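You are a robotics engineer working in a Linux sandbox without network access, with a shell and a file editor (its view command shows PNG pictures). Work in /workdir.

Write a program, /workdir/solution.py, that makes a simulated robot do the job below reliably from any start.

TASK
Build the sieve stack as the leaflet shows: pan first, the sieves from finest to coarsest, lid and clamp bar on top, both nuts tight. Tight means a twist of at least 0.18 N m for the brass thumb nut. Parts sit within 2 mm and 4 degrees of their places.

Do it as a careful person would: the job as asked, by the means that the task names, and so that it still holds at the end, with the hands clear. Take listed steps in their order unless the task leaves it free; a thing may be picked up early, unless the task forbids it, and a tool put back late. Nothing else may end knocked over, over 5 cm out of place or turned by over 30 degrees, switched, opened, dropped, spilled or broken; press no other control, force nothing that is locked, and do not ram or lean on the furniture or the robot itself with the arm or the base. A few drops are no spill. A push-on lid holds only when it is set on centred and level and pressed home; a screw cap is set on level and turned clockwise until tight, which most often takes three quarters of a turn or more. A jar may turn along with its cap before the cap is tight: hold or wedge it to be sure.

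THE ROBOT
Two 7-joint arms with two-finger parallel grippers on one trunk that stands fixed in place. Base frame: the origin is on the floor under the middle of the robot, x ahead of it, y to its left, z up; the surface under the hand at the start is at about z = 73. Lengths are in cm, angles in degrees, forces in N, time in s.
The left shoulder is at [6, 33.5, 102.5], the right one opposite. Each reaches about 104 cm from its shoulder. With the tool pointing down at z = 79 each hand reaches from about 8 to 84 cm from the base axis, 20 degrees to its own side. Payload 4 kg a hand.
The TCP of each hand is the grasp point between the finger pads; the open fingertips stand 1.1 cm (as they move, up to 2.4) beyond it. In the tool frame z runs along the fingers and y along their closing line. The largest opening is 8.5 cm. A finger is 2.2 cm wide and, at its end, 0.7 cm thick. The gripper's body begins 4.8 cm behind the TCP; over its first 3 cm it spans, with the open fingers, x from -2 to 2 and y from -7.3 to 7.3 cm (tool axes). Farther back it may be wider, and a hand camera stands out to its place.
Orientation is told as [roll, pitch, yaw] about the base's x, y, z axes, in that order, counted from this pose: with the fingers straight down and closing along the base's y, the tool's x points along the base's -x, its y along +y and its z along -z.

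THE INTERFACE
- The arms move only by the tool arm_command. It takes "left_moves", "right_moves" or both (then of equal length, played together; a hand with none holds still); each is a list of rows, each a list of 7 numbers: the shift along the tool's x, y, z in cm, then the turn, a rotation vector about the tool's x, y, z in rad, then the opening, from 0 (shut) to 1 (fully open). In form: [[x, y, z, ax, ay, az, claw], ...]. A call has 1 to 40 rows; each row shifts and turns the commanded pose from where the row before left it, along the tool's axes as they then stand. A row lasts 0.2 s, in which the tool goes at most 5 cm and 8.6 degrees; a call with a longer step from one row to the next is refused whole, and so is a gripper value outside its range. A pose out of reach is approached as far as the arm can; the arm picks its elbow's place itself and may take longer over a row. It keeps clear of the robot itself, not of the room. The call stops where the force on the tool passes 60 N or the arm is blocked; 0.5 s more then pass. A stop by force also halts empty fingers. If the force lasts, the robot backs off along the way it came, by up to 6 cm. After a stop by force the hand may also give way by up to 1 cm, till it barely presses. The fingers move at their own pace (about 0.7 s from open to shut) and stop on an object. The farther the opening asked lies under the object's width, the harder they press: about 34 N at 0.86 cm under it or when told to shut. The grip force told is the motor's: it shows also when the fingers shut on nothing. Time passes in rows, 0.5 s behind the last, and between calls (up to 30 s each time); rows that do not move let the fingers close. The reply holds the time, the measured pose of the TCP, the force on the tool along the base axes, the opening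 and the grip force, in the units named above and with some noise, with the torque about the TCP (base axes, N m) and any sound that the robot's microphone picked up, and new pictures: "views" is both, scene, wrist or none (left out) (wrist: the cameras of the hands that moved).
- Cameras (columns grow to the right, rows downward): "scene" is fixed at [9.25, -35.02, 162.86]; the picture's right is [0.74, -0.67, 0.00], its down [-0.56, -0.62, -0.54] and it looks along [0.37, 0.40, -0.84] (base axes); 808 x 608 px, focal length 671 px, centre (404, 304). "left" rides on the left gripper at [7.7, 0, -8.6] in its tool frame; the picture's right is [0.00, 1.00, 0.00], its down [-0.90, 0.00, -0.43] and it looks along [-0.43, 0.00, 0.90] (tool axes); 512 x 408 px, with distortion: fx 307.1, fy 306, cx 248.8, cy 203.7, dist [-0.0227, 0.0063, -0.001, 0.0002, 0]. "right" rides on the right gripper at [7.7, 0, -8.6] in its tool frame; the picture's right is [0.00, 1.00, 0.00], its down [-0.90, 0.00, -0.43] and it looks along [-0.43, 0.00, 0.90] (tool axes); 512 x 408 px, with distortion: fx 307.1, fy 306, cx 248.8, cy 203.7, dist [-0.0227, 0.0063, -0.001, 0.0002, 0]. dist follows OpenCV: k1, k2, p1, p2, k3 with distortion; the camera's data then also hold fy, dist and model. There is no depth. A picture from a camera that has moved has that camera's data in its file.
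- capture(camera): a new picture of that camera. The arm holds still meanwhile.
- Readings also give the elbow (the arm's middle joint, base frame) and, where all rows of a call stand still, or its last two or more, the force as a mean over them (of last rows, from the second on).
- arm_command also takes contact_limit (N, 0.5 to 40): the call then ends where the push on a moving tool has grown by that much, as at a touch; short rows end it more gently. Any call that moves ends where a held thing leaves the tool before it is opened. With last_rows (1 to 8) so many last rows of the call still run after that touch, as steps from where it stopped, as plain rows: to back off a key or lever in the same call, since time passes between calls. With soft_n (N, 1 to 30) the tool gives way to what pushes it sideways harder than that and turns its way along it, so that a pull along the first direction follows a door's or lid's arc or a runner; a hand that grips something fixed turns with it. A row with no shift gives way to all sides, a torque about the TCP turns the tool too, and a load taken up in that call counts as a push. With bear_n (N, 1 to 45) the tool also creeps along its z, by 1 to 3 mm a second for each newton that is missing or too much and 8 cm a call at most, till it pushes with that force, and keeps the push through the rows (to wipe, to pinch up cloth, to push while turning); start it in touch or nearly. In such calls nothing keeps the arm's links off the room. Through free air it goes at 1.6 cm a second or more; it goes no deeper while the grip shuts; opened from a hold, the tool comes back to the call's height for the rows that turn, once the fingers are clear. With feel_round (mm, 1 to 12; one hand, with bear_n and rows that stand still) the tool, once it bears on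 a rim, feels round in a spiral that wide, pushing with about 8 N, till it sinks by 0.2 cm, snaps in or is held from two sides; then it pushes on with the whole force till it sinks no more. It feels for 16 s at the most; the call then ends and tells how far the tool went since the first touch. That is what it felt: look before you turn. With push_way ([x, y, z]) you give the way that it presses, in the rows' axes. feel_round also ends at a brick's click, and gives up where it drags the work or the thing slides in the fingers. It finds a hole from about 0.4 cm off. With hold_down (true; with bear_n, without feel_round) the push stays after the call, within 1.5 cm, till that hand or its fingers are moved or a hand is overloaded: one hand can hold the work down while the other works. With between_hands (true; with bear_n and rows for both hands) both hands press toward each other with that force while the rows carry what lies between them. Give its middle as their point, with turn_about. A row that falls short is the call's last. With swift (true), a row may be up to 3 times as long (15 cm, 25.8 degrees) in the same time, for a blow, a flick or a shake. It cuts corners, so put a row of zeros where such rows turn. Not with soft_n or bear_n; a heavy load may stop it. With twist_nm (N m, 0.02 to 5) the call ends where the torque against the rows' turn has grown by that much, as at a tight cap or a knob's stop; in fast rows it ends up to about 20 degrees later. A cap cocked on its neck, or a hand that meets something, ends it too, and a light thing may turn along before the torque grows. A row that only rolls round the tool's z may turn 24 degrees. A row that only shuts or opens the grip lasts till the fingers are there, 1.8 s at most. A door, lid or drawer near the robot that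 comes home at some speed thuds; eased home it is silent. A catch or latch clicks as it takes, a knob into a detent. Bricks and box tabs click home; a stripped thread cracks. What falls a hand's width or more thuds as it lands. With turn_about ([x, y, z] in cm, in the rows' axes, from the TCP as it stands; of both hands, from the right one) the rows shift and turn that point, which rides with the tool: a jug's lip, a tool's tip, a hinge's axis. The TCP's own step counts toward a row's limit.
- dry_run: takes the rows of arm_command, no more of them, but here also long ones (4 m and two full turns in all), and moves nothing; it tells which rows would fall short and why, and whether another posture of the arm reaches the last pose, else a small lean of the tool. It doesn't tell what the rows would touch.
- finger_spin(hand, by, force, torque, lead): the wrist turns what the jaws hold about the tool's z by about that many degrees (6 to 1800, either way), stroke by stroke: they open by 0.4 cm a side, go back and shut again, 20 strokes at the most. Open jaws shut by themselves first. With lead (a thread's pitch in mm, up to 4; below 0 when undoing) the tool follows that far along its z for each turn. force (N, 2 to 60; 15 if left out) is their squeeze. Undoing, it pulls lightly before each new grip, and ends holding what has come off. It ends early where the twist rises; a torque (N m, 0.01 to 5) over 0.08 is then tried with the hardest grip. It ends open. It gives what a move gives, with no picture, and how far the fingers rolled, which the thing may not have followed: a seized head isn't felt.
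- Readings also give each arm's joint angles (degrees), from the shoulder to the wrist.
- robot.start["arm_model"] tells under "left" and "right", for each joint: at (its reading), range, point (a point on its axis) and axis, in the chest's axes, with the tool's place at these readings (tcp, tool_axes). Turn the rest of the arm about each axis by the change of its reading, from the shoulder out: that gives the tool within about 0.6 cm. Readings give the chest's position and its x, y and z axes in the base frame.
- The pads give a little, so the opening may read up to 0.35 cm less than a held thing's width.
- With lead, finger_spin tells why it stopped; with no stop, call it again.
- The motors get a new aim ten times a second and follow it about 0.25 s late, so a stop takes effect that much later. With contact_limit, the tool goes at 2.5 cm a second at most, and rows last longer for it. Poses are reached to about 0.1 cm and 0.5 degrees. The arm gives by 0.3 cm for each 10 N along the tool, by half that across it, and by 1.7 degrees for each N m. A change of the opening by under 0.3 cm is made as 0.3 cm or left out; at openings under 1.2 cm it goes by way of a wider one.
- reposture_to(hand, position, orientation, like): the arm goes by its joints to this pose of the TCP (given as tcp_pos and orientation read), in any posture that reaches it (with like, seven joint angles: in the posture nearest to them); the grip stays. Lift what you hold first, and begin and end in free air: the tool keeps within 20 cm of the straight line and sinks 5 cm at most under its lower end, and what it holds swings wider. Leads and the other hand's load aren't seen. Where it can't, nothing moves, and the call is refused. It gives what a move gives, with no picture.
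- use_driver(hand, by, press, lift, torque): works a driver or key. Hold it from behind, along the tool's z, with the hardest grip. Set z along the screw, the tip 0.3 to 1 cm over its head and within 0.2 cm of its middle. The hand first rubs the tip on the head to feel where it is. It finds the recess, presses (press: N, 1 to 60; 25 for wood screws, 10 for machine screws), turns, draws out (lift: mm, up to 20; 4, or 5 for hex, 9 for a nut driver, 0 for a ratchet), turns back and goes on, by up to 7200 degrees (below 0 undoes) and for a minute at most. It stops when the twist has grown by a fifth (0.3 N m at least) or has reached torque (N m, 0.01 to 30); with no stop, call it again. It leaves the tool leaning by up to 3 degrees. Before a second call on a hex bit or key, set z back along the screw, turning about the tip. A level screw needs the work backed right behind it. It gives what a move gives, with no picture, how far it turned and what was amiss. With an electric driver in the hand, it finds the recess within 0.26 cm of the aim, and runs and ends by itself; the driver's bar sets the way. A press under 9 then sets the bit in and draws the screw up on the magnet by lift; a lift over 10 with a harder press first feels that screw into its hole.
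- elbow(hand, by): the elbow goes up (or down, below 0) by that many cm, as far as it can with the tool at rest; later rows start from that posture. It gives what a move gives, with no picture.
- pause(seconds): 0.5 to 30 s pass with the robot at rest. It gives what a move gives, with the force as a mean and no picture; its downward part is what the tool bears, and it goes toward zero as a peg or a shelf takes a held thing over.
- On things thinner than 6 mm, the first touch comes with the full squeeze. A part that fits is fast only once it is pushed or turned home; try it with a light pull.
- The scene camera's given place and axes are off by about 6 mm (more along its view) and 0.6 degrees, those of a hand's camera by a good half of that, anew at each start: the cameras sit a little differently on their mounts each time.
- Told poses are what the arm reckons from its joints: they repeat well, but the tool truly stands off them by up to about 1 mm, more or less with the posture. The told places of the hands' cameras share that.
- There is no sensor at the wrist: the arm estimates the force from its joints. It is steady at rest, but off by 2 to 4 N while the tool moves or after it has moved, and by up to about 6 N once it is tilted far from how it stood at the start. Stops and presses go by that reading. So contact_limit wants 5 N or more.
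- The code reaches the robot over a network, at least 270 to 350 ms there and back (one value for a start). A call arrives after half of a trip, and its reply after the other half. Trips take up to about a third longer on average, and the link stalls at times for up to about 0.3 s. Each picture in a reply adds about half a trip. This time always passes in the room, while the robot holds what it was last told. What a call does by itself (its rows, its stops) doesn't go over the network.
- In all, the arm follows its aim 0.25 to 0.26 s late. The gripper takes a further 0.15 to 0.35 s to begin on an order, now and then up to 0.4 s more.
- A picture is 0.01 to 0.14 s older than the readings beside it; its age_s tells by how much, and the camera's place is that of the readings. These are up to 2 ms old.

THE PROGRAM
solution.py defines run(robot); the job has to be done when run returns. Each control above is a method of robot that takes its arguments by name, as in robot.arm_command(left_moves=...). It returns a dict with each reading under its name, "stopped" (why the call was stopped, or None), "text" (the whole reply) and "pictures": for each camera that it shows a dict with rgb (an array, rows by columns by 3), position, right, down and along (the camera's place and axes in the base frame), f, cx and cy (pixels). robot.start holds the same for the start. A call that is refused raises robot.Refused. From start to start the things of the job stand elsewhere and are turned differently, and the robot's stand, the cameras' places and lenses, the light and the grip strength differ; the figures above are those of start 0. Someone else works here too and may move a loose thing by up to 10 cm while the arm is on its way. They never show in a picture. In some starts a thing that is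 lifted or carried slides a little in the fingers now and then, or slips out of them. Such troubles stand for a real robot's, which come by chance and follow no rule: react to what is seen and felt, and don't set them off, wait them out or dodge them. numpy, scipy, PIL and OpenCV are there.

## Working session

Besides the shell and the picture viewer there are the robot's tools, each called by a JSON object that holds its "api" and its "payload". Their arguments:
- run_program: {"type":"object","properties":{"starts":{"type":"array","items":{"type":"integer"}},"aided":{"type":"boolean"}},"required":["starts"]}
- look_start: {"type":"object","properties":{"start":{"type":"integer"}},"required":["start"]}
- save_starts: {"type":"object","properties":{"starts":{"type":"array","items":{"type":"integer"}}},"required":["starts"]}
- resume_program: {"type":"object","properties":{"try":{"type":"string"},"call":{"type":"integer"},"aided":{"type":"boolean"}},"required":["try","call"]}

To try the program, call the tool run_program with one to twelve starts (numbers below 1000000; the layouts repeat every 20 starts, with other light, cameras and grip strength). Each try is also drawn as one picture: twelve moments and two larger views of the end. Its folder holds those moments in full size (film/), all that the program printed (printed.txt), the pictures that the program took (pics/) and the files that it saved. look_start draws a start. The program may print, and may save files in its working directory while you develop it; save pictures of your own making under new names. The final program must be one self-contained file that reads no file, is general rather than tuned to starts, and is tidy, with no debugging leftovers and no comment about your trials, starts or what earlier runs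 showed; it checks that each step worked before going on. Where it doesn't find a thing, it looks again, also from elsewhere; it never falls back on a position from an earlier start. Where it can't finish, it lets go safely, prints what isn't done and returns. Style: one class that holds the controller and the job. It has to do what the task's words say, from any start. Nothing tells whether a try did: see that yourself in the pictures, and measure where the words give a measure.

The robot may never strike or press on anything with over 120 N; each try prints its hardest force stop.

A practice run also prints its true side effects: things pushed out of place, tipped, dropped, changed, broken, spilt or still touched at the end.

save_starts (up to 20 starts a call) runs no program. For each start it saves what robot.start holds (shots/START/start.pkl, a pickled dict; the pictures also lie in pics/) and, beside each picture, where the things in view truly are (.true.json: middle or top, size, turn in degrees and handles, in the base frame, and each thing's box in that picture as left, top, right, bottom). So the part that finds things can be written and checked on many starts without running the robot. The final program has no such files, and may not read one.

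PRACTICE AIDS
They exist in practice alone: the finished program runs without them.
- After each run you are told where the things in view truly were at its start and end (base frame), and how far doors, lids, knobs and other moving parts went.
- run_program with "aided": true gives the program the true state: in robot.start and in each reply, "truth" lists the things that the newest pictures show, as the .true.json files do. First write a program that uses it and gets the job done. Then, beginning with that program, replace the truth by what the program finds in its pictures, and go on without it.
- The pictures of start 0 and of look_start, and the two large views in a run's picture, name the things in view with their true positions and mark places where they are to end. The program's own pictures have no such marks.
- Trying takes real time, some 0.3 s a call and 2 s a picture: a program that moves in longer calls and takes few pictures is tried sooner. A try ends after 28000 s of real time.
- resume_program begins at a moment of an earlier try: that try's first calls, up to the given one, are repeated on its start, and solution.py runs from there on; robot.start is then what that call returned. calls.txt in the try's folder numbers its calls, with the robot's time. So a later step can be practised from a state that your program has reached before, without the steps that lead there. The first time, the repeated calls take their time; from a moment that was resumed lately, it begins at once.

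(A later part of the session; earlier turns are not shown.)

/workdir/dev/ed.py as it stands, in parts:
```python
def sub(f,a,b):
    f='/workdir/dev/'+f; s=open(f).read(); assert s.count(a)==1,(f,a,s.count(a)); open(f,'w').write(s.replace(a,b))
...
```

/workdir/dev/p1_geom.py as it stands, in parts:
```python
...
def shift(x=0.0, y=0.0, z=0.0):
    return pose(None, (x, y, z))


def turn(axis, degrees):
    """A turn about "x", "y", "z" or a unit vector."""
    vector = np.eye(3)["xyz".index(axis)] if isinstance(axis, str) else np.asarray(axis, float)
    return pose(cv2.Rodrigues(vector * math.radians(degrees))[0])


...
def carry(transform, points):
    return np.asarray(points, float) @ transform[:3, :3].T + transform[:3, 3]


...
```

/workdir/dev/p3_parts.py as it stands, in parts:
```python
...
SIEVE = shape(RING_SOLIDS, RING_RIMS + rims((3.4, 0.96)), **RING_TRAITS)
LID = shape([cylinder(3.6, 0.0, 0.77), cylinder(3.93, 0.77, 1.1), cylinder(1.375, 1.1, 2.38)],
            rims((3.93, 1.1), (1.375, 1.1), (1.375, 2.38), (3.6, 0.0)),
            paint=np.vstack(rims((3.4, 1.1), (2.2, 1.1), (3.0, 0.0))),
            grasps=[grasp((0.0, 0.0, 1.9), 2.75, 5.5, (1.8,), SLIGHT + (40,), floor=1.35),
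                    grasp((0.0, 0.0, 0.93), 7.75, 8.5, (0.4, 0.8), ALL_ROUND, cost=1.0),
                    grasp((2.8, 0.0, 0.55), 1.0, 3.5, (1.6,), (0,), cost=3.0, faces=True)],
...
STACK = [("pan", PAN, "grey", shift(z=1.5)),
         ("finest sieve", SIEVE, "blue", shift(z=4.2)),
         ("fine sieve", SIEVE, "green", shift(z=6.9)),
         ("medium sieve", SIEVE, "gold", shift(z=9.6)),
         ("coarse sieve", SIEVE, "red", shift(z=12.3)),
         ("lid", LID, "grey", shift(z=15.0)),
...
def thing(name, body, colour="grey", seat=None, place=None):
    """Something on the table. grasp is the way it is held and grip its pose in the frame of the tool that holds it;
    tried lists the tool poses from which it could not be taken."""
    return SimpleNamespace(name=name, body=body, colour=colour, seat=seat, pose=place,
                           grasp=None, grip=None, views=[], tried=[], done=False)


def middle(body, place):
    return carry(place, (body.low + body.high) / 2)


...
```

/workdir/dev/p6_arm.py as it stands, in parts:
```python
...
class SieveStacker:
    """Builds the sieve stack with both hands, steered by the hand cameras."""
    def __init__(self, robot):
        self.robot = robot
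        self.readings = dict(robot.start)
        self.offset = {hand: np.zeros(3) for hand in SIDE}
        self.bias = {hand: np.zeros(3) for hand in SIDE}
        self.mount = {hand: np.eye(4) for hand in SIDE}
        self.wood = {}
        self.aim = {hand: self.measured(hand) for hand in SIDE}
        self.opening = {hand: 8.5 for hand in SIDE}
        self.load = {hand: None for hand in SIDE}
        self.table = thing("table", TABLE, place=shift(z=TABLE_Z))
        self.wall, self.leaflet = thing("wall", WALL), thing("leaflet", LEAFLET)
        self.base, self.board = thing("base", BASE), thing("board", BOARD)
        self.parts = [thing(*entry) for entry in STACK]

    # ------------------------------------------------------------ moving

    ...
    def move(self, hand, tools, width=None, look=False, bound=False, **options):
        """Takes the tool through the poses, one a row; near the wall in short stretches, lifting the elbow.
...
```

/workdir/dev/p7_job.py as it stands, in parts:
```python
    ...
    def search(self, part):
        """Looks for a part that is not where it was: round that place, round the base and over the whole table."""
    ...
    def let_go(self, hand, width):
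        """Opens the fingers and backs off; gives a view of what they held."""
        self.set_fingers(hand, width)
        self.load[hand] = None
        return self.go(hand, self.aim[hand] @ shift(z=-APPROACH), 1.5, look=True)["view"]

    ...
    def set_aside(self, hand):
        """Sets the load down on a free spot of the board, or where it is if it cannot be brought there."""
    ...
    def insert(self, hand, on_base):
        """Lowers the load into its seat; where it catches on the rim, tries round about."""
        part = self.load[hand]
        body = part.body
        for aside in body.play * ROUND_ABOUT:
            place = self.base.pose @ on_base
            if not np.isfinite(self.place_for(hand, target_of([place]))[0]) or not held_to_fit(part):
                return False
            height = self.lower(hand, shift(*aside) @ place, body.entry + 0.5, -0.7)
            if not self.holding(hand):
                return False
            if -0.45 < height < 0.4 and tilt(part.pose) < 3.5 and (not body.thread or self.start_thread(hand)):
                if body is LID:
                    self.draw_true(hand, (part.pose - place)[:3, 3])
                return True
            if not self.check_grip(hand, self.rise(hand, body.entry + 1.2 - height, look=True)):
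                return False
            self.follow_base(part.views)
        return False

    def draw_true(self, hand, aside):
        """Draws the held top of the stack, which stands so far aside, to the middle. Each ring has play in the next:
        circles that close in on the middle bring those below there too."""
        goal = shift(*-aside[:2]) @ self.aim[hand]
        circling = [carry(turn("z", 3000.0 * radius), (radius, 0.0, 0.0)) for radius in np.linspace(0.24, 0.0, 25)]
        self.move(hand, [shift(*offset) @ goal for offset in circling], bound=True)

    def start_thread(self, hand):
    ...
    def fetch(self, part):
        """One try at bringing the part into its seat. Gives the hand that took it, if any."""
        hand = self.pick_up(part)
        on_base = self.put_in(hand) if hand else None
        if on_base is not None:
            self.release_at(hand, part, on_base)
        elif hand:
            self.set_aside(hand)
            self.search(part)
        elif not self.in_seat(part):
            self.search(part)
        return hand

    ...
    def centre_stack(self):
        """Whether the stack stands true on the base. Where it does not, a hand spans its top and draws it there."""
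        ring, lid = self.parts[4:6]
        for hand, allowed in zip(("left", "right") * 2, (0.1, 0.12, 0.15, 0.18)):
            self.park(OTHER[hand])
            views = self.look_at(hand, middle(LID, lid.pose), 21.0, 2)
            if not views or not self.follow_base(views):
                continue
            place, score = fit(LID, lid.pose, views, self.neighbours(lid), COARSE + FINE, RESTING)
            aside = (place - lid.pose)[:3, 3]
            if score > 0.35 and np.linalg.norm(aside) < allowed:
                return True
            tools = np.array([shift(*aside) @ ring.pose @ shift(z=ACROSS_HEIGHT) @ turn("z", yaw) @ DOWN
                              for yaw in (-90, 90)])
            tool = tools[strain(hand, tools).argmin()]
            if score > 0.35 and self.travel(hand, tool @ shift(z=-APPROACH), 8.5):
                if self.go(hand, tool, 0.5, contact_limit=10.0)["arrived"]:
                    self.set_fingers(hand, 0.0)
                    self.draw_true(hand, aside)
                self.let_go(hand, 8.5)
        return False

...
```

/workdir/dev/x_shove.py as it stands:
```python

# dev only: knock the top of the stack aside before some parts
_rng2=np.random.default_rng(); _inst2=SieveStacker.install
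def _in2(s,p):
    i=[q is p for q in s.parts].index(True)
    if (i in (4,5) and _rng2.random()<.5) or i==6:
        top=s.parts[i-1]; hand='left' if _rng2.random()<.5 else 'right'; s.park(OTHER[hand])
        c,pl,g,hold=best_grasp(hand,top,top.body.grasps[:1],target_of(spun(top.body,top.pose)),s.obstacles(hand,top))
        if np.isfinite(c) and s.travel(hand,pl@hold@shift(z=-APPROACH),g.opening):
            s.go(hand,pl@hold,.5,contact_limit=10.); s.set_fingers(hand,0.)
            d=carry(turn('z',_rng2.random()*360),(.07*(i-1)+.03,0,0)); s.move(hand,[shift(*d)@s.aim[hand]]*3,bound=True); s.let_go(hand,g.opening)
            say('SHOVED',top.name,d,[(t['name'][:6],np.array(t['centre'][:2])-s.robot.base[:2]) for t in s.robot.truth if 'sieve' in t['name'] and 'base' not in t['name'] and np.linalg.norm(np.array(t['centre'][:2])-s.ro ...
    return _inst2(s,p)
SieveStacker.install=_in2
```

```bash
cd /workdir && cat > dev/t31.py <<'EOF'
import re,sys,numpy as np
np.set_printoptions(precision=2,suppress=True,linewidth=200)
for d in sys.argv[1:]:
    out=[]
    for l in open(d+'/trace.txt'):
        m=re.search(r'release_at (True|False).* at \[([^\]]*)\] tilt (\S+)(.*err \[([^\]]*)\])?',l)
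        if m:
            v=np.array(m[2].split(),float)
            if v[2]<19 and np.hypot(*v[:2])<.5: out.append('%4.1f:%3.0f,%3.0f'%(v[2],v[0]*100,v[1]*100))
        m=re.search(r'centre_stack (True|False) lid \[([^\]]*)\]',l)
        if m:
            v=np.array(m[2].split(),float); out.append('C:%3.0f,%3.0f'%(v[0]*100,v[1]*100))
        if 'draw_true' in l: out.append('*')
    print(d[5:].ljust(13),' '.join(out))
EOF
python3 dev/t31.py runs/015_* runs/016_* runs/017_*
```

```text
015_start20    3.2: -2,  6  5.9:  2, 10  8.6: -1,  7 11.3:  4, -6 14.0:  2,  5 16.1:  7,  0 18.1: -3, 10
015_start21    3.2: -1,  2  5.9: -4,  4  8.6:  2,  2 11.3: -1,  2 14.0:-10,  4 16.1: -7, 11 18.1:  5,  5
015_start22    3.2: -3,  3  5.9: -2, -2  8.6:  4,  2 11.3: -2,  1 14.0: -4, -1 16.1:  6, -1 18.1:  5, -4
015_start23    3.2: -2,  3  5.9:  8, -1  8.6:  2, -2 11.3: -5,  5 14.0: -2,  3 16.2: 10, -4 18.1:  7, -2
015_start24    3.2:  5,  6  5.9: -1,  4  8.6: -4,  5 11.3:-10, -3 14.0:  1,  3 16.1:  4,  3 18.1: -1,-13
015_start25    3.2: -2,  4  5.9:  4,  0  8.6:  4,  2 11.3:  0, -6 14.0:  3,  9 16.2: -5,  8 18.1:  5,  6
015_start26    3.2:  5,  5  5.9: -6,  8  8.6: -2, -2 11.3: -8, -5 14.0:  1, -4 16.2: -3,  2 18.1:  8,  1
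015_start27    3.2:  9,  2  5.9: -1,  7  8.6: -4, -1 11.3: -1,  0 14.0:  4,  3 16.2:  2,  2 18.1: -2,-10
015_start28    3.2:  5,  3  5.9:  1,  4  8.6:  8,  1 11.3:  0,  6 14.0: -9, -2 16.0:  9,  2 18.1:  6, -4
015_start29    3.2: -1, -0  5.9:  5,  4  8.6: -8, -2 11.3:-10, -2 14.0: -8, -4 16.0:  3,  1 18.1:  3, -3
015_start30    3.2:  1,  3  5.9:  3, -2  8.6: -1, -3 11.3:  0,-10 14.0: -2, -2 16.2:  1, -2 18.1:  6, -9
015_start31    3.2:  1,  5  5.9:  3,  1 18.1:  7,  0
016_start32    3.2: -0, -0  5.9:  3, -5  8.6:  7,  1 11.3: -1,  4 14.0: -1,  3 16.0:  9,  6 18.1:  6,  2 C:  1, -4 C: -2,  1
016_start33    3.2: -9,  3  5.9:  0,  2  8.6:-13, -1 11.3: -0, -2 14.0: -9,  2 16.2:  4,  7 18.1:  7, -3 C:-10,  4 C:-13, -1
016_start34    3.2:  0,  5  5.8:-13,  2  8.6: -1, -1 11.3:  1,  2 14.0:  4, -0 16.1:  4, -3 18.1:  5, -0 C: -6,-13 C: -1,-13
016_start35    3.2:  0,  1  5.9:  3, -1  8.6:  5, -2 11.3: -1,  1 14.0:  5,  2 16.2:  0,  2 18.1:  2,  8 C: -4, -1 C: -5, -2
016_start36    3.2: -0,  5  5.9: -2,  0  8.6: -6,  1 11.3: -2,  4 14.0:  2,  4 16.0: -4,  1 18.1: -1, -4 C:  1,  9 C: -2,  3
016_start37    3.2: -5,  1  5.9:  0,  6  8.6: -2, -2 11.3:-11, -1 14.0:  5, -0 16.1:  7,  4 18.1: -1,  9 C: -0, -1 C: -3,  1
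016_start38    3.2: -2,  0  5.9:  4,  0  8.6: -4,  5 11.3: -2,  7 14.0:  3, -1 16.1: 12,  7 18.1: -2, -9 C:  1, -4 C:  2,-10
016_start39    3.2:  1,  5  5.9:  4, -2  8.6:  5, 11 11.3:  8,  5 14.0:  5, -1 16.2:  4,  6 18.1:  7,  0 C: -1,  0 C:  2,  1
016_start40    3.2:  4,  3  5.9:  1, -3  8.6: -5,  4 11.3:  3, -6 14.0: -6, -3 16.2:  1,  4 18.1:  5, -0 C: -3,-10 C: -5, -6
016_start42    3.2:-13,  3  5.9:  0,  4  8.6: -3,  0 11.3:  2, -8 14.0:-10,  9 16.1:  5, -1 18.1:  3,  1 C:  2, -1 C:  2, -1
016_start44    3.2: 10,  5  5.9:  1,  6  8.6: -3, -3 11.3: -5,  2 14.0: -2, -2 16.0: -1,  3 18.1:  3, -5 C:  2,  7 C:  2,  3
016_start49    3.2: -2, -1  5.9: -2, -3  8.6:  5,  7 11.3:  6, -1 14.0:  2,  2 16.2:  2, -4 18.1:  8,  1 C:  1, -2 C: -2,  4
017_start101   3.2:  0,  0  5.9:  6,  2  8.6: -1, -7 11.3:  2,  4 14.0: -0, -8 * 16.2:-11,  1 18.1:  4, -1 * C: 11, -0 C:  6,  3
017_start103   3.2: -0,  2  5.9:  5,  1  8.6:  3, -3 11.3:  7,  4 14.0:  6,  0 * 16.1: 12,  2 18.1:  8, -2 * C: -3, -3 C: -3, -2
017_start105   3.2: -1,  2  5.9:  2,  8  8.6: -9, -1 11.3: -5, -3 14.0:  2, -4 * 16.2: -7,  1 18.1:  1,  0 * C:  1, -0 C:  2,  5
017_start106   3.2:  8,  4  5.9: -4,  5  8.6:  2, -3 11.3:  2,  2 14.0:  0, -7 * 16.2: -9,  1 18.1:  7, -4 * C:  3,  0 C:  4,  2
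017_start107   3.2:  6,  7  5.9: -4,  4  8.6: -8,  1 11.3: -7,  2 14.0: -5,  1 * 16.2:-12, 14 18.1:  4, -2 * C: -3,-10 C: -8, -1
017_start108   3.2:  0,  3  5.9:  1, -0  8.6:  8,  1 11.3: -6,  1 14.0: -4,  3 * 16.2: -5,  5 18.1:  1, -2 * C: -0,  3 C: -4,  3
017_start110   3.2:  9,  2  5.9:  0,  3  8.6: -0, -0 11.3: -4, -7 14.0: -4, -1 * 16.2:-11,  0 18.1:  1,  6 * C: -1, -5 C:  4, -5
017_start111   3.2: 10,  0  5.9:  5,  9  8.6:  5, -2 11.3:  2,  3 14.0:  2,  6 * 16.2:  1, -2 18.1:  5, -6 C: -6,  2 * C:  0, -4
017_start112   3.2: -1,  4  5.9:  0,  7  8.6:  7, -2 11.3:  8, -2 14.0:  3, -3 * 16.2:  8,  7 18.1:  9, -1 * C:  8,  7 C:  5,  8
017_start114   3.2:  1,  4  5.8:-14, -5  8.6:  2, -2 11.3: -5,  1 14.0:  7,  1 * 16.1:  7,  7 18.1:  9,  4 C:  6,  5 C:  1,  9
017_start116   3.2:  6,  7  5.9:  2, -7  8.6:  1,  0 11.3: -5, -3 14.0: -6,  4 * 16.1: -0, -0 18.1: -3, -2 C: -1,  2 C: -1,  5
017_start119   3.2:  1, -4  5.9: -3, -2  8.6: -3,  4 11.3:  4,  2 14.0:  3, -1 * 16.1:-19, 10 * 16.2: -6,  3 18.1:  5, -1 C: -8, -3 * * C:  0, -4
```

```bash
cd /workdir && cp -r dev dev_bak4 2>/dev/null; cat dev/ed.py; python3 - <<'EOF'
import sys; sys.path.insert(0,'dev')
from ed import *
f='dev/p7_job.py'
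sub(f,"""                if body is LID:
                    self.draw_true(hand, (part.pose - place)[:3, 3])
""","""                if aside.any() and (body is SIEVE or body is LID):
                    self.draw_true(hand, (part.pose - place)[:3, 3])
""")
sub(f,"""        circling = [carry(turn("z", 3000.0 * radius), (radius, 0.0, 0.0)) for radius in np.linspace(0.24, 0.0, 25)]
        self.move(hand, [shift(*offset) @ goal for offset in circling], bound=True)
""","""        circling = [carry(turn("z", 45.0 * row), (0.26 - 0.0055 * row, 0.0, 0.0)) for row in range(38)]
        self.move(hand, [shift(*offset) @ goal for offset in circling] + [goal], bound=True)
""")
sub(f,"""        elif hand:
            self.set_aside(hand)
""","""        elif hand:
            self.jolted |= self.parts[2].done and np.linalg.norm((part.pose - self.base.pose)[:2, 3]) < 10.0
            self.set_aside(hand)
""")
sub(f,"""        \"\"\"Whether the stack stands true on the base. Where it does not, a hand spans its top and draws it there.\"\"\"
""","""        \"\"\"Whether the stack stands true on the base. Where it does not, or something may have fallen on it, a hand
        spans the lid and the top ring, which stands a little less far aside, and draws them to the middle.\"\"\"
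""")
sub(f,"(0.1, 0.12, 0.15, 0.18)","(0.12, 0.13, 0.15, 0.18)")
sub(f,"""            if score > 0.35 and np.linalg.norm(aside) < allowed:
                return True
""","""            if score > 0.35 and np.linalg.norm(aside) < allowed and not self.jolted:
                return True
            self.jolted = False
""")
sub(f,"""                    self.draw_true(hand, aside)
                self.let_go(hand, 8.5)
""","""                    self.draw_true(hand, 0.8 * aside)
                self.let_go(hand, 8.5)
""")
sub('dev/p6_arm.py',"""        self.parts = [thing(*entry) for entry in STACK]
""","""        self.parts = [thing(*entry) for entry in STACK]
        self.jolted = False
""")
EOF
cat dev/x_drop.py; cat dev/sum.sh
```

```text
def sub(f,a,b):
    f='/workdir/dev/'+f; s=open(f).read(); assert s.count(a)==1,(f,a,s.count(a)); open(f,'w').write(s.replace(a,b))
def between(f,a,b,new):
    f='/workdir/dev/'+f; s=open(f).read(); i=s.index(a); j=s.index(b,i+1) if b else len(s); open(f,'w').write(s[:i]+new+s[j:])

_rng=np.random.default_rng(); _move=SieveStacker.move; DROP_P=0.2; ODD_P=0.25
def _mv(s,hand,tools,width=None,look=False,**k):
    part=s.load[hand]; tools=list(tools)
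    if part and s.robot.tag and s.robot.tag[0]=='travel' and len(tools)>6 and np.linalg.norm(tools[-1][:2,3]-s.base.pose[:2,3])<11 and not hasattr(part,'hit') and _rng.random()<DROP_P:
        part.hit=1; n=max(len(tools)-int(_rng.integers(0,9)),3); tools=(tools+[tools[-1]]*3)[:n+2]
        rows=rows_along(s.aim[hand],tools,0.0)[:40]
        for r in rows[-3:]: r[6]=(part.grasp.width+1.5)/8.5
        s.command('arm_command',**{hand+'_moves':rows}); s.aim[hand]=s.measured(hand)
        say('INJECTED DROP',part.name,'from',(inverse(s.base.pose)@tools[-3]@part.grip)[:3,3])
        _move(s,hand,[shift(z=2.5)@s.aim[hand]],part.grasp.width+1.5)
        reply=_move(s,hand,[s.aim[hand]],0.0,look); reply['arrived']=False; reply['stopped']='injected'
        return reply
    return _move(s,hand,tools,width,look,**k)
SieveStacker.move=_mv
_put=SieveStacker.put_in
def _pu(s,hand):
    part=s.load[hand]; b=part.body
    if not hasattr(part,'hit') and _rng.random()<ODD_P:
        part.hit=1; spot=s.free_spot(hand,part); P=[]; C=[]; want=90 if b is BAR else _rng.choice([90,125,125]) if b is not LID else 125
        for ax,lean,head,z in itertools.product('x' if b is BAR else 'xy',(75,90,105,115,125,-75,-90,-105,-115,-125),range(0,360,30),(0.3,1.5,3,4.5)):
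            p=turn('z',head)@turn(ax,lean)@shift(*-middle(b,np.eye(4))); P.append(spot@shift(z=z-lowest(b,p))@p); C.append(abs(abs(lean)-want)*.5+z)
        pl=s.bring(hand,target_of(P,C,hover=0.1))
        if pl is not None:
            say('ODD DROP',part.name,'lean %.0f z %.1f'%(tilt(pl),lowest(b,pl)-74)); s.set_fingers(hand,part.grasp.opening); s.go(hand,s.aim[hand]@shift(z=-4),1.5); s.set_fingers(hand,0.0)
            return None
        if not s.holding(hand): return None
    return _put(s,hand)
SieveStacker.put_in=_pu
SieveStacker.screw_down=lambda s,hand,nut: True
_search=SieveStacker.search
def _se(s,part):
    r=s.robot.capture(camera='scene')
    key={'pan':'bottom pan','lid':'sieve lid','left nut':'brass thumb nut','right nut':'brass thumb nut'}.get(part.name,part.name)
    say('SCENE',part.name,[(np.array(t['centre'])-s.base.pose[:3,3],t['tilt']) for t in r.get('truth',[]) if t['name']==key])
    pickle.dump({p.name:(p.pose,p.done) for p in s.parts+[s.base,s.board,s.leaflet]},open('known%d.pkl'%(len(s.robot.log)-1),'wb'))
    return _search(s,part)
SieveStacker.search=_se
_inst=SieveStacker.install
def _in(s,p):
    if getattr(s,'broken',0) and p.body is not BAR and p.body is not NUT: return
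    try: _inst(s,p)
    except RuntimeError as e:
        say('GAVE UP',e); print('gave up',e); s.broken=1
        if p.body is BAR or any(s.load.values()): raise
SieveStacker.install=_in
#!/bin/bash
for d in "$@"; do echo == $d $(grep -c "> elbow" $d/trace.txt) elbow; grep -hE "SHOVED|DROP|draw_true|centre_stack [TF]|leant|FAILED|REFUSED|search|regain|seek_base|reposture |held thing|Error|GAVE" $d/trace.txt | sed -e 's/array//g' -e 's/  */ /g' -e "s/'//g" -e 's/\[ /[/g' -e 's/truth \[\]//' -e 's/arm_command//' | cut -c1-${W:-62} | tr '\n' ';'; echo; doneTraceback (most recent call last):
  File "<stdin>", line 4, in <module>
  File "/workdir/dev/ed.py", line 2, in sub
    f='/workdir/dev/'+f; s=open(f).read(); assert s.count(a)==1,(f,a,s.count(a)); open(f,'w').write(s.replace(a,b))
                           ~~~~^^^
FileNotFoundError: [Errno 2] No such file or directory: '/workdir/dev/dev/p7_job.py'
```

```bash
cd /workdir && python3 - <<'EOF'
import sys; sys.path.insert(0,'dev')
from ed import *
f='p7_job.py'
sub(f,"""                if body is LID:
                    self.draw_true(hand, (part.pose - place)[:3, 3])
""","""                if aside.any() and (body is SIEVE or body is LID):
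                    self.draw_true(hand, (part.pose - place)[:3, 3])
""")
sub(f,"""        circling = [carry(turn("z", 3000.0 * radius), (radius, 0.0, 0.0)) for radius in np.linspace(0.24, 0.0, 25)]
        self.move(hand, [shift(*offset) @ goal for offset in circling], bound=True)
""","""        circling = [carry(turn("z", 45.0 * row), (0.26 - 0.0055 * row, 0.0, 0.0)) for row in range(38)]
        self.move(hand, [shift(*offset) @ goal for offset in circling] + [goal], bound=True)
""")
sub(f,"""        elif hand:
            self.set_aside(hand)
""","""        elif hand:
            self.jolted |= self.parts[2].done and np.linalg.norm((part.pose - self.base.pose)[:2, 3]) < 10.0
            self.set_aside(hand)
""")
sub(f,"""        \"\"\"Whether the stack stands true on the base. Where it does not, a hand spans its top and draws it there.\"\"\"
""","""        \"\"\"Whether the stack stands true on the base. Where it does not, or something may have fallen on it, a hand
        spans the lid and the top ring, which stands a little less far aside, and draws them to the middle.\"\"\"
""")
sub(f,"(0.1, 0.12, 0.15, 0.18)","(0.12, 0.13, 0.15, 0.18)")
sub(f,"""            if score > 0.35 and np.linalg.norm(aside) < allowed:
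                return True
""","""            if score > 0.35 and np.linalg.norm(aside) < allowed and not self.jolted:
                return True
""")
sub(f,"""                    self.draw_true(hand, aside)
                self.let_go(hand, 8.5)
""","""                    self.draw_true(hand, 0.8 * aside)
                    self.jolted = False
                self.let_go(hand, 8.5)
""")
sub('p6_arm.py',"""        self.parts = [thing(*entry) for entry in STACK]
""","""        self.parts = [thing(*entry) for entry in STACK]
        self.jolted = False
""")
EOF
cat > dev/x_noscrew.py <<'EOF'

SieveStacker.screw_down=lambda s,hand,nut: True
EOF
dev/build.sh dev/harness.py dev/x_shove.py dev/x_drop.py && tail -5 solution.py | cut -c1-100; grep -n "_in2\|_in(" solution.py
```

```text
    try: _inst(s,p)
    except RuntimeError as e:
        say('GAVE UP',e); print('gave up',e); s.broken=1
        if p.body is BAR or any(s.load.values()): raise
SieveStacker.install=_in
1641:    def put_in(self, hand):
1764:        on_base = self.put_in(hand) if hand else None
1926:def _in2(s,p):
1936:SieveStacker.install=_in2
1976:def _in(s,p):
```

{"api": "run_program", "payload": {"starts": [41,43,45,46,47,48,50,51,53,58,64,69], "aided": true}}

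```text
start 41: the program ran to its end; ended at 980 s after 460 calls; force stops 0; side effects: none; picture: runs/018_start41/film.png
truly, at the start (base frame, cm): bottom pan middle [52.3, -36.6, 75.7], turned 81.0 degrees; finest sieve middle [51.1, 21.5, 75.7], turned 147.0 degrees; fine sieve middle [36.9, -33.8, 75.7], turned -3.0 degrees; medium sieve middle [36.4, 36.5, 75.4], turned 67.0 degrees; coarse sieve middle [38.5, 14.2, 75.7], turned -98.0 degrees; sieve lid middle [58.1, -20.3, 75.2], turned 92.0 degrees; clamp bar middle [58.3, -3.6, 74.6], turned 96.0 degrees; brass thumb nut middle [38.8, 27.7, 75.0], turned 80.0 degrees; brass thumb nut middle [50.6, -23.0, 75.0], turned 89.0 degrees; grader base middle [43.5, -1.0, 83.9], turned -90.0 degrees; sieve stack leaflet middle [76.7, -5.1, 86.3], turned -83.0 degrees; sieves board middle [46.5, -1.0, 73.5], turned -90.0 degrees
truly, at the end (base frame, cm): bottom pan middle [43.5, -1.0, 77.2], turned 175.0 degrees; finest sieve middle [43.5, -1.0, 79.9], turned 12.0 degrees; fine sieve middle [43.6, -1.0, 82.6], turned 26.0 degrees; medium sieve middle [43.5, -1.0, 85.3], turned 9.0 degrees; coarse sieve middle [43.5, -1.0, 88.0], turned -98.0 degrees; sieve lid middle [43.5, -1.0, 90.2], turned 111.0 degrees; clamp bar middle [43.6, -1.0, 92.1], turned 90.0 degrees; brass thumb nut middle [43.5, 5.4, 94.4], turned -111.0 degrees; brass thumb nut middle [43.5, -7.4, 94.4], turned -86.0 degrees; grader base middle [43.5, -1.0, 83.9], turned -90.0 degrees; sieves board middle [46.5, -1.0, 73.5], turned -90.0 degrees
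The stack is built and both nuts are tight.

start 43: the program ran to its end; ended at 791 s after 387 calls; force stops 0; side effects: none; picture: runs/018_start43/film.png
truly, at the start (base frame, cm): bottom pan middle [50.5, -20.0, 75.7], turned -87.0 degrees; finest sieve middle [71.1, 19.3, 75.7], turned -76.0 degrees; fine sieve middle [54.5, -34.0, 75.7], turned -26.0 degrees; medium sieve middle [63.3, 37.1, 75.3], turned -19.0 degrees; coarse sieve middle [56.6, 17.6, 75.7], turned 92.0 degrees; sieve lid middle [63.4, -21.1, 75.2], turned -108.0 degrees; clamp bar middle [71.3, -4.6, 74.6], turned -113.0 degrees; brass thumb nut middle [59.9, 25.2, 75.0], turned -169.0 degrees; brass thumb nut middle [72.1, -27.6, 75.0], turned 161.0 degrees; grader base middle [58.5, -1.0, 83.9], turned -90.0 degrees; sieves board middle [61.5, -1.0, 73.5], turned -90.0 degrees
truly, at the end (base frame, cm): bottom pan middle [58.5, -1.0, 77.2], turned -85.0 degrees; finest sieve middle [58.4, -1.0, 79.9], turned -120.0 degrees; fine sieve middle [58.4, -1.0, 82.6], turned 4.0 degrees; medium sieve middle [58.4, -1.0, 85.3], turned -63.0 degrees; coarse sieve middle [58.4, -1.0, 88.0], turned 107.0 degrees; sieve lid middle [58.4, -0.9, 90.2], turned -93.0 degrees; clamp bar middle [58.5, -1.0, 92.1], turned -90.0 degrees; brass thumb nut middle [58.5, 5.4, 94.4], turned 3.0 degrees; brass thumb nut middle [58.5, -7.4, 94.4], turned -6.0 degrees; grader base middle [58.5, -1.0, 83.9], turned -90.0 degrees
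The stack is built and both nuts are tight.

start 45: the program ran to its end; ended at 1154 s after 561 calls; force stops 0; side effects: none; picture: runs/018_start45/film.png
truly, at the start (base frame, cm): bottom pan middle [52.1, -25.2, 75.7], turned 172.0 degrees; finest sieve middle [51.6, 22.8, 75.7], turned -148.0 degrees; fine sieve middle [33.4, -23.0, 75.7], turned 58.0 degrees; medium sieve middle [46.5, 41.8, 75.4], turned 177.0 degrees; coarse sieve middle [33.5, 25.3, 75.7], turned 0.0 degrees; sieve lid middle [39.6, -10.7, 75.2], turned 95.0 degrees; clamp bar middle [50.9, -0.2, 74.6], turned 85.0 degrees; brass thumb nut middle [37.7, 34.8, 75.0], turned -137.0 degrees; brass thumb nut middle [31.0, -33.2, 74.5], turned 67.0 degrees; grader base middle [38.5, 4.0, 83.9], turned -90.0 degrees; sieves board middle [41.5, 4.0, 73.5], turned -90.0 degrees; sieve stack leaflet middle [71.0, 2.6, 86.3], turned -89.0 degrees
truly, at the end (base frame, cm): bottom pan middle [38.4, 4.0, 77.2], turned -158.0 degrees; finest sieve middle [38.5, 4.1, 79.9], turned 179.0 degrees; fine sieve middle [38.5, 4.2, 82.6], turned 75.0 degrees; medium sieve middle [38.5, 4.2, 85.3], turned 6.0 degrees; coarse sieve middle [38.5, 4.1, 88.0], turned -15.0 degrees; sieve lid middle [59.8, 3.3, 74.7], turned 86.0 degrees; clamp bar middle [38.6, 4.0, 92.1], turned -90.0 degrees; brass thumb nut middle [38.5, 10.4, 94.4], turned 9.0 degrees; brass thumb nut middle [38.5, -2.4, 94.4], turned 68.0 degrees; grader base middle [38.5, 4.0, 83.9], turned -90.0 degrees; sieves board middle [41.5, 4.0, 73.5], turned -90.0 degrees
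gave up the lid could not be fitted
Not done: the lid.

start 46: the program ran to its end; ended at 1347 s after 591 calls; force stops 0; side effects: sieve nut1 is still touched; picture: runs/018_start46/film.png
truly, at the start (base frame, cm): bottom pan middle [38.6, -7.3, 75.5], turned 140.0 degrees; finest sieve middle [61.2, 24.2, 75.7], turned 175.0 degrees; fine sieve middle [38.6, -20.2, 75.5], turned 56.0 degrees; medium sieve middle [41.2, 43.7, 75.7], turned 56.0 degrees; coarse sieve middle [45.1, 29.8, 75.7], turned 27.0 degrees; sieve lid middle [52.6, -9.3, 75.2], turned -15.0 degrees; clamp bar middle [60.0, 9.0, 74.6], turned -90.0 degrees; brass thumb nut middle [53.4, 40.7, 75.0], turned -124.0 degrees; brass thumb nut middle [61.0, -23.7, 75.0], turned -19.0 degrees; grader base middle [48.5, 9.0, 83.9], turned -90.0 degrees; sieves board middle [51.5, 9.0, 73.5], turned -90.0 degrees; sieve stack leaflet middle [83.9, 9.8, 86.3], turned -100.0 degrees
truly, at the end (base frame, cm): bottom pan middle [49.4, 17.3, 77.2], turned 116.0 degrees; finest sieve middle [49.4, 17.2, 79.9], turned 55.0 degrees; fine sieve middle [49.5, 17.2, 82.6], turned -4.0 degrees; medium sieve middle [49.6, 17.3, 85.3], turned 36.0 degrees; coarse sieve middle [49.5, 17.3, 88.0], turned -46.0 degrees; sieve lid middle [49.5, 17.2, 90.2], turned 6.0 degrees; clamp bar middle [49.4, 17.2, 92.1], turned -88.0 degrees; brass thumb nut middle [49.2, 23.7, 94.4], turned -90.0 degrees; grader base middle [49.4, 17.3, 83.9], turned -88.0 degrees; sieves board middle [51.5, 9.1, 73.5], turned -90.0 degrees
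gave up the right nut could not be fitted
Not done: the right nut, the last check.

start 47: the program ran to its end; ended at 1325 s after 611 calls; force stops 0; side effects: none; picture: runs/018_start47/film.png
truly, at the start (base frame, cm): bottom pan middle [57.0, -25.6, 75.7], turned 124.0 degrees; finest sieve middle [57.6, 29.2, 75.7], turned -177.0 degrees; fine sieve middle [39.0, -11.4, 75.6], turned 84.0 degrees; medium sieve middle [47.0, 46.4, 75.4], turned 124.0 degrees; coarse sieve middle [38.2, 32.4, 75.4], turned 149.0 degrees; sieve lid middle [53.0, -7.2, 75.2], turned -7.0 degrees; clamp bar middle [60.0, 9.0, 74.6], turned -90.0 degrees; brass thumb nut middle [57.8, 40.3, 75.0], turned -73.0 degrees; brass thumb nut middle [41.5, -27.9, 74.6], turned 72.0 degrees; grader base middle [48.5, 9.0, 83.9], turned -90.0 degrees; sieves board middle [51.5, 9.0, 73.5], turned -90.0 degrees
truly, at the end (base frame, cm): bottom pan middle [48.5, 9.1, 77.2], turned 154.0 degrees; finest sieve middle [48.5, 9.0, 79.9], turned -88.0 degrees; fine sieve middle [48.5, 8.9, 82.6], turned 27.0 degrees; medium sieve middle [48.4, 9.0, 85.3], turned 66.0 degrees; coarse sieve middle [64.7, 12.5, 75.5], turned 39.0 degrees; sieve lid middle [53.2, -7.4, 75.2], turned -7.0 degrees; clamp bar middle [48.5, 9.1, 92.1], turned -90.0 degrees; brass thumb nut middle [48.5, 15.4, 94.4], turned 56.0 degrees; brass thumb nut middle [48.5, 2.6, 94.4], turned 101.0 degrees; grader base middle [48.5, 9.0, 83.9], turned -90.0 degrees; sieves board middle [51.5, 9.0, 73.5], turned -90.0 degrees
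gave up the coarse sieve could not be fitted
Not done: the coarse sieve, the lid, the last check.

start 48: the program ran to its end; ended at 772 s after 350 calls; force stops 0; side effects: none; picture: runs/018_start48/film.png
truly, at the start (base frame, cm): bottom pan middle [46.6, -11.7, 75.7], turned 63.0 degrees; finest sieve middle [62.0, 25.0, 75.7], turned -86.0 degrees; fine sieve middle [50.6, -31.8, 75.7], turned 22.0 degrees; medium sieve middle [47.6, 37.5, 75.7], turned -58.0 degrees; coarse sieve middle [45.3, 20.6, 75.7], turned 4.0 degrees; sieve lid middle [61.9, -16.8, 75.2], turned -73.0 degrees; clamp bar middle [68.1, 5.9, 74.6], turned -70.0 degrees; brass thumb nut middle [66.8, 37.9, 75.0], turned -31.0 degrees; brass thumb nut middle [63.3, -31.6, 75.0], turned 90.0 degrees; grader base middle [53.5, 4.0, 83.9], turned -90.0 degrees; sieves board middle [56.5, 4.0, 73.5], turned -90.0 degrees; sieve stack leaflet middle [88.7, 6.7, 86.3], turned -103.0 degrees
truly, at the end (base frame, cm): bottom pan middle [53.5, 4.1, 77.2], turned 77.0 degrees; finest sieve middle [53.5, 4.0, 79.9], turned -115.0 degrees; fine sieve middle [53.5, 4.1, 82.6], turned 97.0 degrees; medium sieve middle [53.5, 4.1, 85.3], turned -86.0 degrees; coarse sieve middle [53.5, 4.1, 88.0], turned 23.0 degrees; sieve lid middle [53.5, 4.1, 90.2], turned -57.0 degrees; clamp bar middle [53.5, 4.0, 92.1], turned -90.0 degrees; brass thumb nut middle [53.5, 10.4, 94.4], turned 99.0 degrees; brass thumb nut middle [53.5, -2.4, 94.4], turned -58.0 degrees; grader base middle [53.5, 4.0, 83.9], turned -90.0 degrees
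The stack is built and both nuts are tight.

start 50: the program ran to its end; ended at 795 s after 374 calls; force stops 0; side effects: none; picture: runs/018_start50/film.png
truly, at the start (base frame, cm): bottom pan middle [44.5, -20.4, 75.7], turned 17.0 degrees; finest sieve middle [49.0, 18.4, 75.7], turned -102.0 degrees; fine sieve middle [38.6, -32.8, 75.7], turned -139.0 degrees; medium sieve middle [37.8, 37.5, 75.3], turned -145.0 degrees; coarse sieve middle [35.5, 14.9, 75.7], turned 177.0 degrees; sieve lid middle [57.3, -20.9, 75.2], turned -95.0 degrees; clamp bar middle [58.8, 3.1, 74.6], turned 123.0 degrees; brass thumb nut middle [51.0, 36.9, 74.0], turned 112.0 degrees; brass thumb nut middle [53.8, -32.9, 75.0], turned -140.0 degrees; grader base middle [43.5, -1.0, 83.9], turned -90.0 degrees; sieves board middle [46.5, -1.0, 73.5], turned -90.0 degrees; sieve stack leaflet middle [78.3, 0.2, 86.3], turned -96.0 degrees
truly, at the end (base frame, cm): bottom pan middle [43.5, -1.0, 77.2], turned 39.0 degrees; fine sieve middle [43.5, -1.1, 82.6], turned -108.0 degrees; medium sieve middle [43.5, -1.1, 85.3], turned 147.0 degrees; coarse sieve middle [43.5, -1.1, 88.0], turned -176.0 degrees; sieve lid middle [43.5, -1.0, 90.2], turned -77.0 degrees; clamp bar middle [43.5, -1.1, 92.1], turned 90.0 degrees; brass thumb nut middle [43.5, 5.4, 94.4], turned -116.0 degrees; brass thumb nut middle [43.5, -7.4, 94.4], turned -118.0 degrees; grader base middle [43.5, -1.0, 83.9], turned -90.0 degrees; sieves board middle [46.5, -1.0, 73.5], turned -90.0 degrees
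The stack is built and both nuts are tight.

start 51: the program ran to its end; ended at 654 s after 294 calls; force stops 0; side effects: none; picture: runs/018_start51/film.png
truly, at the start (base frame, cm): bottom pan middle [52.4, -25.4, 75.7], turned -88.0 degrees; finest sieve middle [64.5, 11.7, 75.7], turned 24.0 degrees; fine sieve middle [53.2, -37.8, 75.7], turned -166.0 degrees; medium sieve middle [70.6, 26.2, 75.7], turned 128.0 degrees; coarse sieve middle [50.6, 11.1, 75.7], turned 80.0 degrees; sieve lid middle [66.3, -28.5, 75.2], turned -166.0 degrees; clamp bar middle [73.3, -10.0, 74.6], turned -118.0 degrees; brass thumb nut middle [54.8, 32.3, 74.0], turned -155.0 degrees; brass thumb nut middle [69.7, -36.8, 75.0], turned -73.0 degrees; grader base middle [58.5, -6.0, 83.9], turned -90.0 degrees; sieves board middle [61.5, -6.0, 73.5], turned -90.0 degrees
truly, at the end (base frame, cm): bottom pan middle [58.5, -6.0, 77.2], turned -72.0 degrees; finest sieve middle [58.5, -6.0, 79.9], turned 10.0 degrees; fine sieve middle [58.4, -6.0, 82.6], turned 178.0 degrees; medium sieve middle [58.4, -6.0, 85.3], turned 102.0 degrees; coarse sieve middle [58.4, -6.0, 88.0], turned 64.0 degrees; sieve lid middle [58.4, -6.0, 90.2], turned -150.0 degrees; clamp bar middle [58.5, -6.0, 92.1], turned -90.0 degrees; brass thumb nut middle [58.5, 0.4, 94.4], turned -170.0 degrees; brass thumb nut middle [58.5, -12.4, 94.4], turned 116.0 degrees; grader base middle [58.5, -6.0, 83.9], turned -90.0 degrees
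The stack is built and both nuts are tight.

start 53: the program ran to its end; ended at 1175 s after 521 calls; force stops 0; side effects: none; picture: runs/018_start53/film.png
truly, at the start (base frame, cm): bottom pan middle [33.9, -12.6, 75.6], turned -156.0 degrees; finest sieve middle [58.3, 18.9, 75.7], turned 5.0 degrees; fine sieve middle [59.4, -28.3, 75.5], turned -32.0 degrees; medium sieve middle [36.2, 32.9, 75.7], turned 24.0 degrees; coarse sieve middle [40.5, 21.5, 75.7], turned -75.0 degrees; sieve lid middle [56.7, -16.4, 75.2], turned 79.0 degrees; clamp bar middle [58.4, 0.6, 74.6], turned 137.0 degrees; brass thumb nut middle [53.5, 36.7, 75.0], turned -23.0 degrees; brass thumb nut middle [50.2, -30.6, 75.0], turned -75.0 degrees; grader base middle [43.5, 4.0, 83.9], turned -90.0 degrees; sieves board middle [46.5, 4.0, 73.5], turned -90.0 degrees; sieve stack leaflet middle [78.8, -1.0, 86.3], turned -86.0 degrees
truly, at the end (base frame, cm): bottom pan middle [43.5, 4.0, 77.2], turned 144.0 degrees; finest sieve middle [43.5, 4.0, 79.9], turned 94.0 degrees; fine sieve middle [43.5, 4.0, 82.6], turned 15.0 degrees; medium sieve middle [43.5, 4.0, 85.3], turned 16.0 degrees; coarse sieve middle [43.5, 4.0, 88.0], turned -45.0 degrees; sieve lid middle [43.5, 4.0, 90.2], turned 113.0 degrees; clamp bar middle [43.6, 4.1, 92.1], turned 90.0 degrees; brass thumb nut middle [43.5, 10.4, 94.4], turned 160.0 degrees; brass thumb nut middle [43.5, -2.4, 94.4], turned 103.0 degrees; grader base middle [43.5, 4.0, 83.9], turned -90.0 degrees; sieves board middle [46.5, 4.0, 73.5], turned -90.0 degrees
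The stack is built and both nuts are tight.

start 58: the program ran to its end; ended at 946 s after 447 calls; force stops 0; side effects: none; picture: runs/018_start58/film.png
truly, at the start (base frame, cm): bottom pan middle [50.5, -23.5, 75.7], turned -90.0 degrees; finest sieve middle [45.8, 30.6, 75.6], turned -176.0 degrees; fine sieve middle [46.7, -35.2, 75.7], turned 85.0 degrees; medium sieve middle [60.3, 31.1, 75.5], turned -75.0 degrees; coarse sieve middle [47.6, 12.2, 75.7], turned 4.0 degrees; sieve lid middle [59.2, -41.4, 75.2], turned 124.0 degrees; clamp bar middle [67.5, -3.8, 74.6], turned -117.0 degrees; brass thumb nut middle [59.8, 19.6, 75.0], turned 79.0 degrees; brass thumb nut middle [69.8, -22.7, 74.5], turned 154.0 degrees; grader base middle [53.5, -6.0, 83.9], turned -90.0 degrees; sieves board middle [56.5, -6.0, 73.5], turned -90.0 degrees
truly, at the end (base frame, cm): bottom pan middle [53.4, -5.9, 77.2], turned 108.0 degrees; finest sieve middle [53.4, -6.0, 79.9], turned 126.0 degrees; fine sieve middle [53.4, -5.9, 82.6], turned 116.0 degrees; medium sieve middle [53.4, -6.0, 85.3], turned 164.0 degrees; coarse sieve middle [53.4, -5.9, 88.0], turned -27.0 degrees; sieve lid middle [53.4, -5.9, 90.2], turned 159.0 degrees; clamp bar middle [53.5, -5.9, 92.1], turned -90.0 degrees; brass thumb nut middle [53.5, 0.4, 94.4], turned 38.0 degrees; brass thumb nut middle [53.5, -12.4, 94.4], turned -13.0 degrees; grader base middle [53.5, -6.0, 83.9], turned -90.0 degrees
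The stack is built and both nuts are tight.

start 64: the program ran to its end; ended at 878 s after 412 calls; force stops 0; side effects: none; picture: runs/018_start64/film.png
truly, at the start (base frame, cm): bottom pan middle [47.7, -12.6, 75.7], turned 47.0 degrees; finest sieve middle [68.3, 23.3, 75.7], turned -113.0 degrees; fine sieve middle [43.3, -31.1, 75.5], turned -41.0 degrees; medium sieve middle [50.8, 38.0, 75.7], turned 119.0 degrees; coarse sieve middle [44.9, 25.5, 75.7], turned 150.0 degrees; sieve lid middle [68.2, -16.6, 75.2], turned 5.0 degrees; clamp bar middle [68.9, 1.7, 74.5], turned 105.0 degrees; brass thumb nut middle [59.8, 39.5, 75.0], turned -74.0 degrees; brass thumb nut middle [57.7, -34.1, 74.5], turned 12.0 degrees; grader base middle [53.5, 4.0, 83.9], turned -90.0 degrees; sieves board middle [56.5, 4.0, 73.5], turned -90.0 degrees
truly, at the end (base frame, cm): bottom pan middle [53.5, 4.0, 77.2], turned 24.0 degrees; finest sieve middle [53.5, 4.0, 79.9], turned -142.0 degrees; fine sieve middle [53.5, 4.0, 82.6], turned -17.0 degrees; medium sieve middle [53.5, 4.0, 85.3], turned 107.0 degrees; coarse sieve middle [53.4, 4.0, 88.0], turned 162.0 degrees; sieve lid middle [53.4, 4.0, 90.2], turned 16.0 degrees; clamp bar middle [53.5, 3.9, 92.1], turned 90.0 degrees; brass thumb nut middle [53.5, 10.4, 94.4], turned 113.0 degrees; brass thumb nut middle [53.5, -2.4, 94.4], turned -49.0 degrees; grader base middle [53.5, 4.0, 83.9], turned -90.0 degrees
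The stack is built and both nuts are tight.

start 69: the program ran to its end; ended at 864 s after 411 calls; force stops 0; side effects: none; picture: runs/018_start69/film.png
truly, at the start (base frame, cm): bottom pan middle [57.3, -6.1, 75.7], turned -76.0 degrees; finest sieve middle [48.6, 24.7, 75.5], turned 105.0 degrees; fine sieve middle [50.9, -19.3, 75.7], turned -60.0 degrees; medium sieve middle [66.8, 46.6, 75.4], turned 86.0 degrees; coarse sieve middle [50.7, 38.3, 75.7], turned 106.0 degrees; sieve lid middle [70.0, -8.0, 75.2], turned -18.0 degrees; clamp bar middle [70.0, 9.0, 74.6], turned -90.0 degrees; brass thumb nut middle [75.5, 35.5, 74.5], turned 85.0 degrees; brass thumb nut middle [60.5, -18.0, 75.0], turned 164.0 degrees; grader base middle [58.5, 9.0, 83.9], turned -90.0 degrees; sieves board middle [61.5, 9.0, 73.5], turned -90.0 degrees
truly, at the end (base frame, cm): bottom pan middle [58.6, 9.1, 77.2], turned -75.0 degrees; finest sieve middle [58.6, 9.0, 79.9], turned 23.0 degrees; fine sieve middle [58.6, 9.1, 82.6], turned 132.0 degrees; medium sieve middle [58.6, 9.0, 85.3], turned 6.0 degrees; coarse sieve middle [58.5, 9.0, 88.0], turned 65.0 degrees; sieve lid middle [58.5, 9.0, 90.2], turned -3.0 degrees; clamp bar middle [58.6, 8.9, 92.1], turned -90.0 degrees; brass thumb nut middle [58.5, 15.4, 94.4], turned 75.0 degrees; brass thumb nut middle [58.5, 2.6, 94.4], turned -34.0 degrees; grader base middle [58.5, 9.0, 83.9], turned -90.0 degrees
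The stack is built and both nuts are tight.
```

```bash
cd /workdir; awk '/install lid/{f=1} /install clamp/{f=0} f' runs/018_start45/trace.txt | sed -e 's/  */ /g' | cut -c1-170 | head -50
```

```text
 204 450 install lid
 204 450 pick_up lid
 204 450 plan right grasp 0 slant 0 lean 0 
 206 456 track True first 0.80 last 0.80 at [ 1.14 -14.72 1.19] tilt 0.0 | true [ 1.1 -14.7 1.2] tilt 0 err [ 0.04 -0.02 -0.01]
 208 460 track True first 0.73 last 0.74 at [ 1.15 -14.73 1.19] tilt 0.0 | true [ 1.1 -14.7 1.2] tilt 0 err [ 0.05 -0.03 -0.01]
 210 463 check_grip True w2.76 sc 0.57/0.56 grip [ 0.12 -0. 3.73] lean 0.0 at [ 1.26 -14.72 5.2 ] tilt 0.0 | true [ 1.2 -14.6 5.2] tilt 0 err [ 0.06 -0.12 0. ]
 212 463 > arm_command {} {'heard': 'thud'} F [-0.4, -1.5, 0.8] Tz -0.03 w 4.23 p [38.46, 4.1, 94.96] yaw 150.0 q7 -56.5
 212 468 INJECTED DROP lid from [ 3.1 0. 17.2]
 214 472 travel FAILED to [38.36 4.07 94.93]
 214 472 check_grip False w0.00 sc 0.00/0.00 grip [ 0.12 -0. 3.73] lean 0.0 at [ 0.02 0.01 20.89] tilt 0.1 | true [21.3 -0.7 0.7] tilt 152 err [-21.28 0.71 20.19]
 214 472 bring FAILED
 214 472 set_aside lid right
 217 475 SCENE lid [(array([21.33, -0.71, 0.7 ]), 152)]
 217 475 search lid
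 227 496 follow_base True 0.71/0.71(1) [38.47 4.01] yaw -0.1 true [([38.5, 4.0], -90.0)]
 227 496 find lid True 0.75 at [21.03 -0.86 1.19] tilt 143.3 | true [21.3 -0.7 0.7] tilt 152 err [-0.27 -0.16 0.49]
 227 496 pick_up lid
 233 515 track True first 0.30 last 0.36 at [21.34 -0.75 0.86] tilt 149.0 | true [21.3 -0.7 0.7] tilt 152 err [ 0.04 -0.05 0.16]
 233 515 plan None
 234 515 SCENE lid [(array([21.33, -0.71, 0.7 ]), 152)]
 234 515 search lid
 240 529 find lid True 0.46 at [21.36 -0.75 0.86] tilt 148.7 | true [21.3 -0.7 0.7] tilt 152 err [ 0.06 -0.05 0.16]
 240 529 pick_up lid
 244 539 track True first 0.47 last 0.20 at [21.32 -0.7 0.8 ] tilt 148.5 | true [21.3 -0.7 0.7] tilt 152 err [ 0.02 -0. 0.1 ]
 244 539 plan None
 245 539 SCENE lid [(array([21.33, -0.71, 0.7 ]), 152)]
 245 539 search lid
 251 551 find lid True 0.51 at [21.3 -0.7 0.81] tilt 148.4 | true [21.3 -0.7 0.7] tilt 152 err [ 0. -0. 0.11]
 251 551 pick_up lid
 255 561 track True first 0.47 last 0.31 at [21.29 -0.71 0.66] tilt 149.3 | true [21.3 -0.7 0.7] tilt 152 err [-0.01 -0.01 -0.04]
 255 561 plan None
 256 561 SCENE lid [(array([21.33, -0.71, 0.7 ]), 152)]
 256 561 search lid
 262 577 find lid True 0.57 at [21.29 -0.68 0.72] tilt 149.3 | true [21.3 -0.7 0.7] tilt 152 err [-0.01 0.02 0.02]
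 262 577 pick_up lid
 266 586 track True first 0.44 last 0.30 at [21.31 -0.68 0.75] tilt 148.6 | true [21.3 -0.7 0.7] tilt 152 err [0.01 0.02 0.05]
 266 586 plan None
 267 586 SCENE lid [(array([21.33, -0.71, 0.7 ]), 152)]
 267 586 search lid
 273 600 find lid True 0.50 at [21.31 -0.69 0.81] tilt 148.4 | true [21.3 -0.7 0.7] tilt 152 err [0.01 0.01 0.11]
 273 600 pick_up lid
 277 610 track True first 0.47 last 0.28 at [21.3 -0.7 0.67] tilt 149.2 | true [21.3 -0.7 0.7] tilt 152 err [ 0. -0. -0.03]
 277 610 plan None
 278 610 SCENE lid [(array([21.33, -0.71, 0.7 ]), 152)]
 278 610 search lid
 284 626 find lid True 0.55 at [21.3 -0.7 0.73] tilt 149.3 | true [21.3 -0.7 0.7] tilt 152 err [0. 0. 0.03]
 284 626 pick_up lid
 288 635 track True first 0.44 last 0.28 at [21.32 -0.69 0.74] tilt 148.6 | true [21.3 -0.7 0.7] tilt 152 err [0.02 0.01 0.04]
 288 635 plan None
 289 635 SCENE lid [(array([21.33, -0.71, 0.7 ]), 152)]
```

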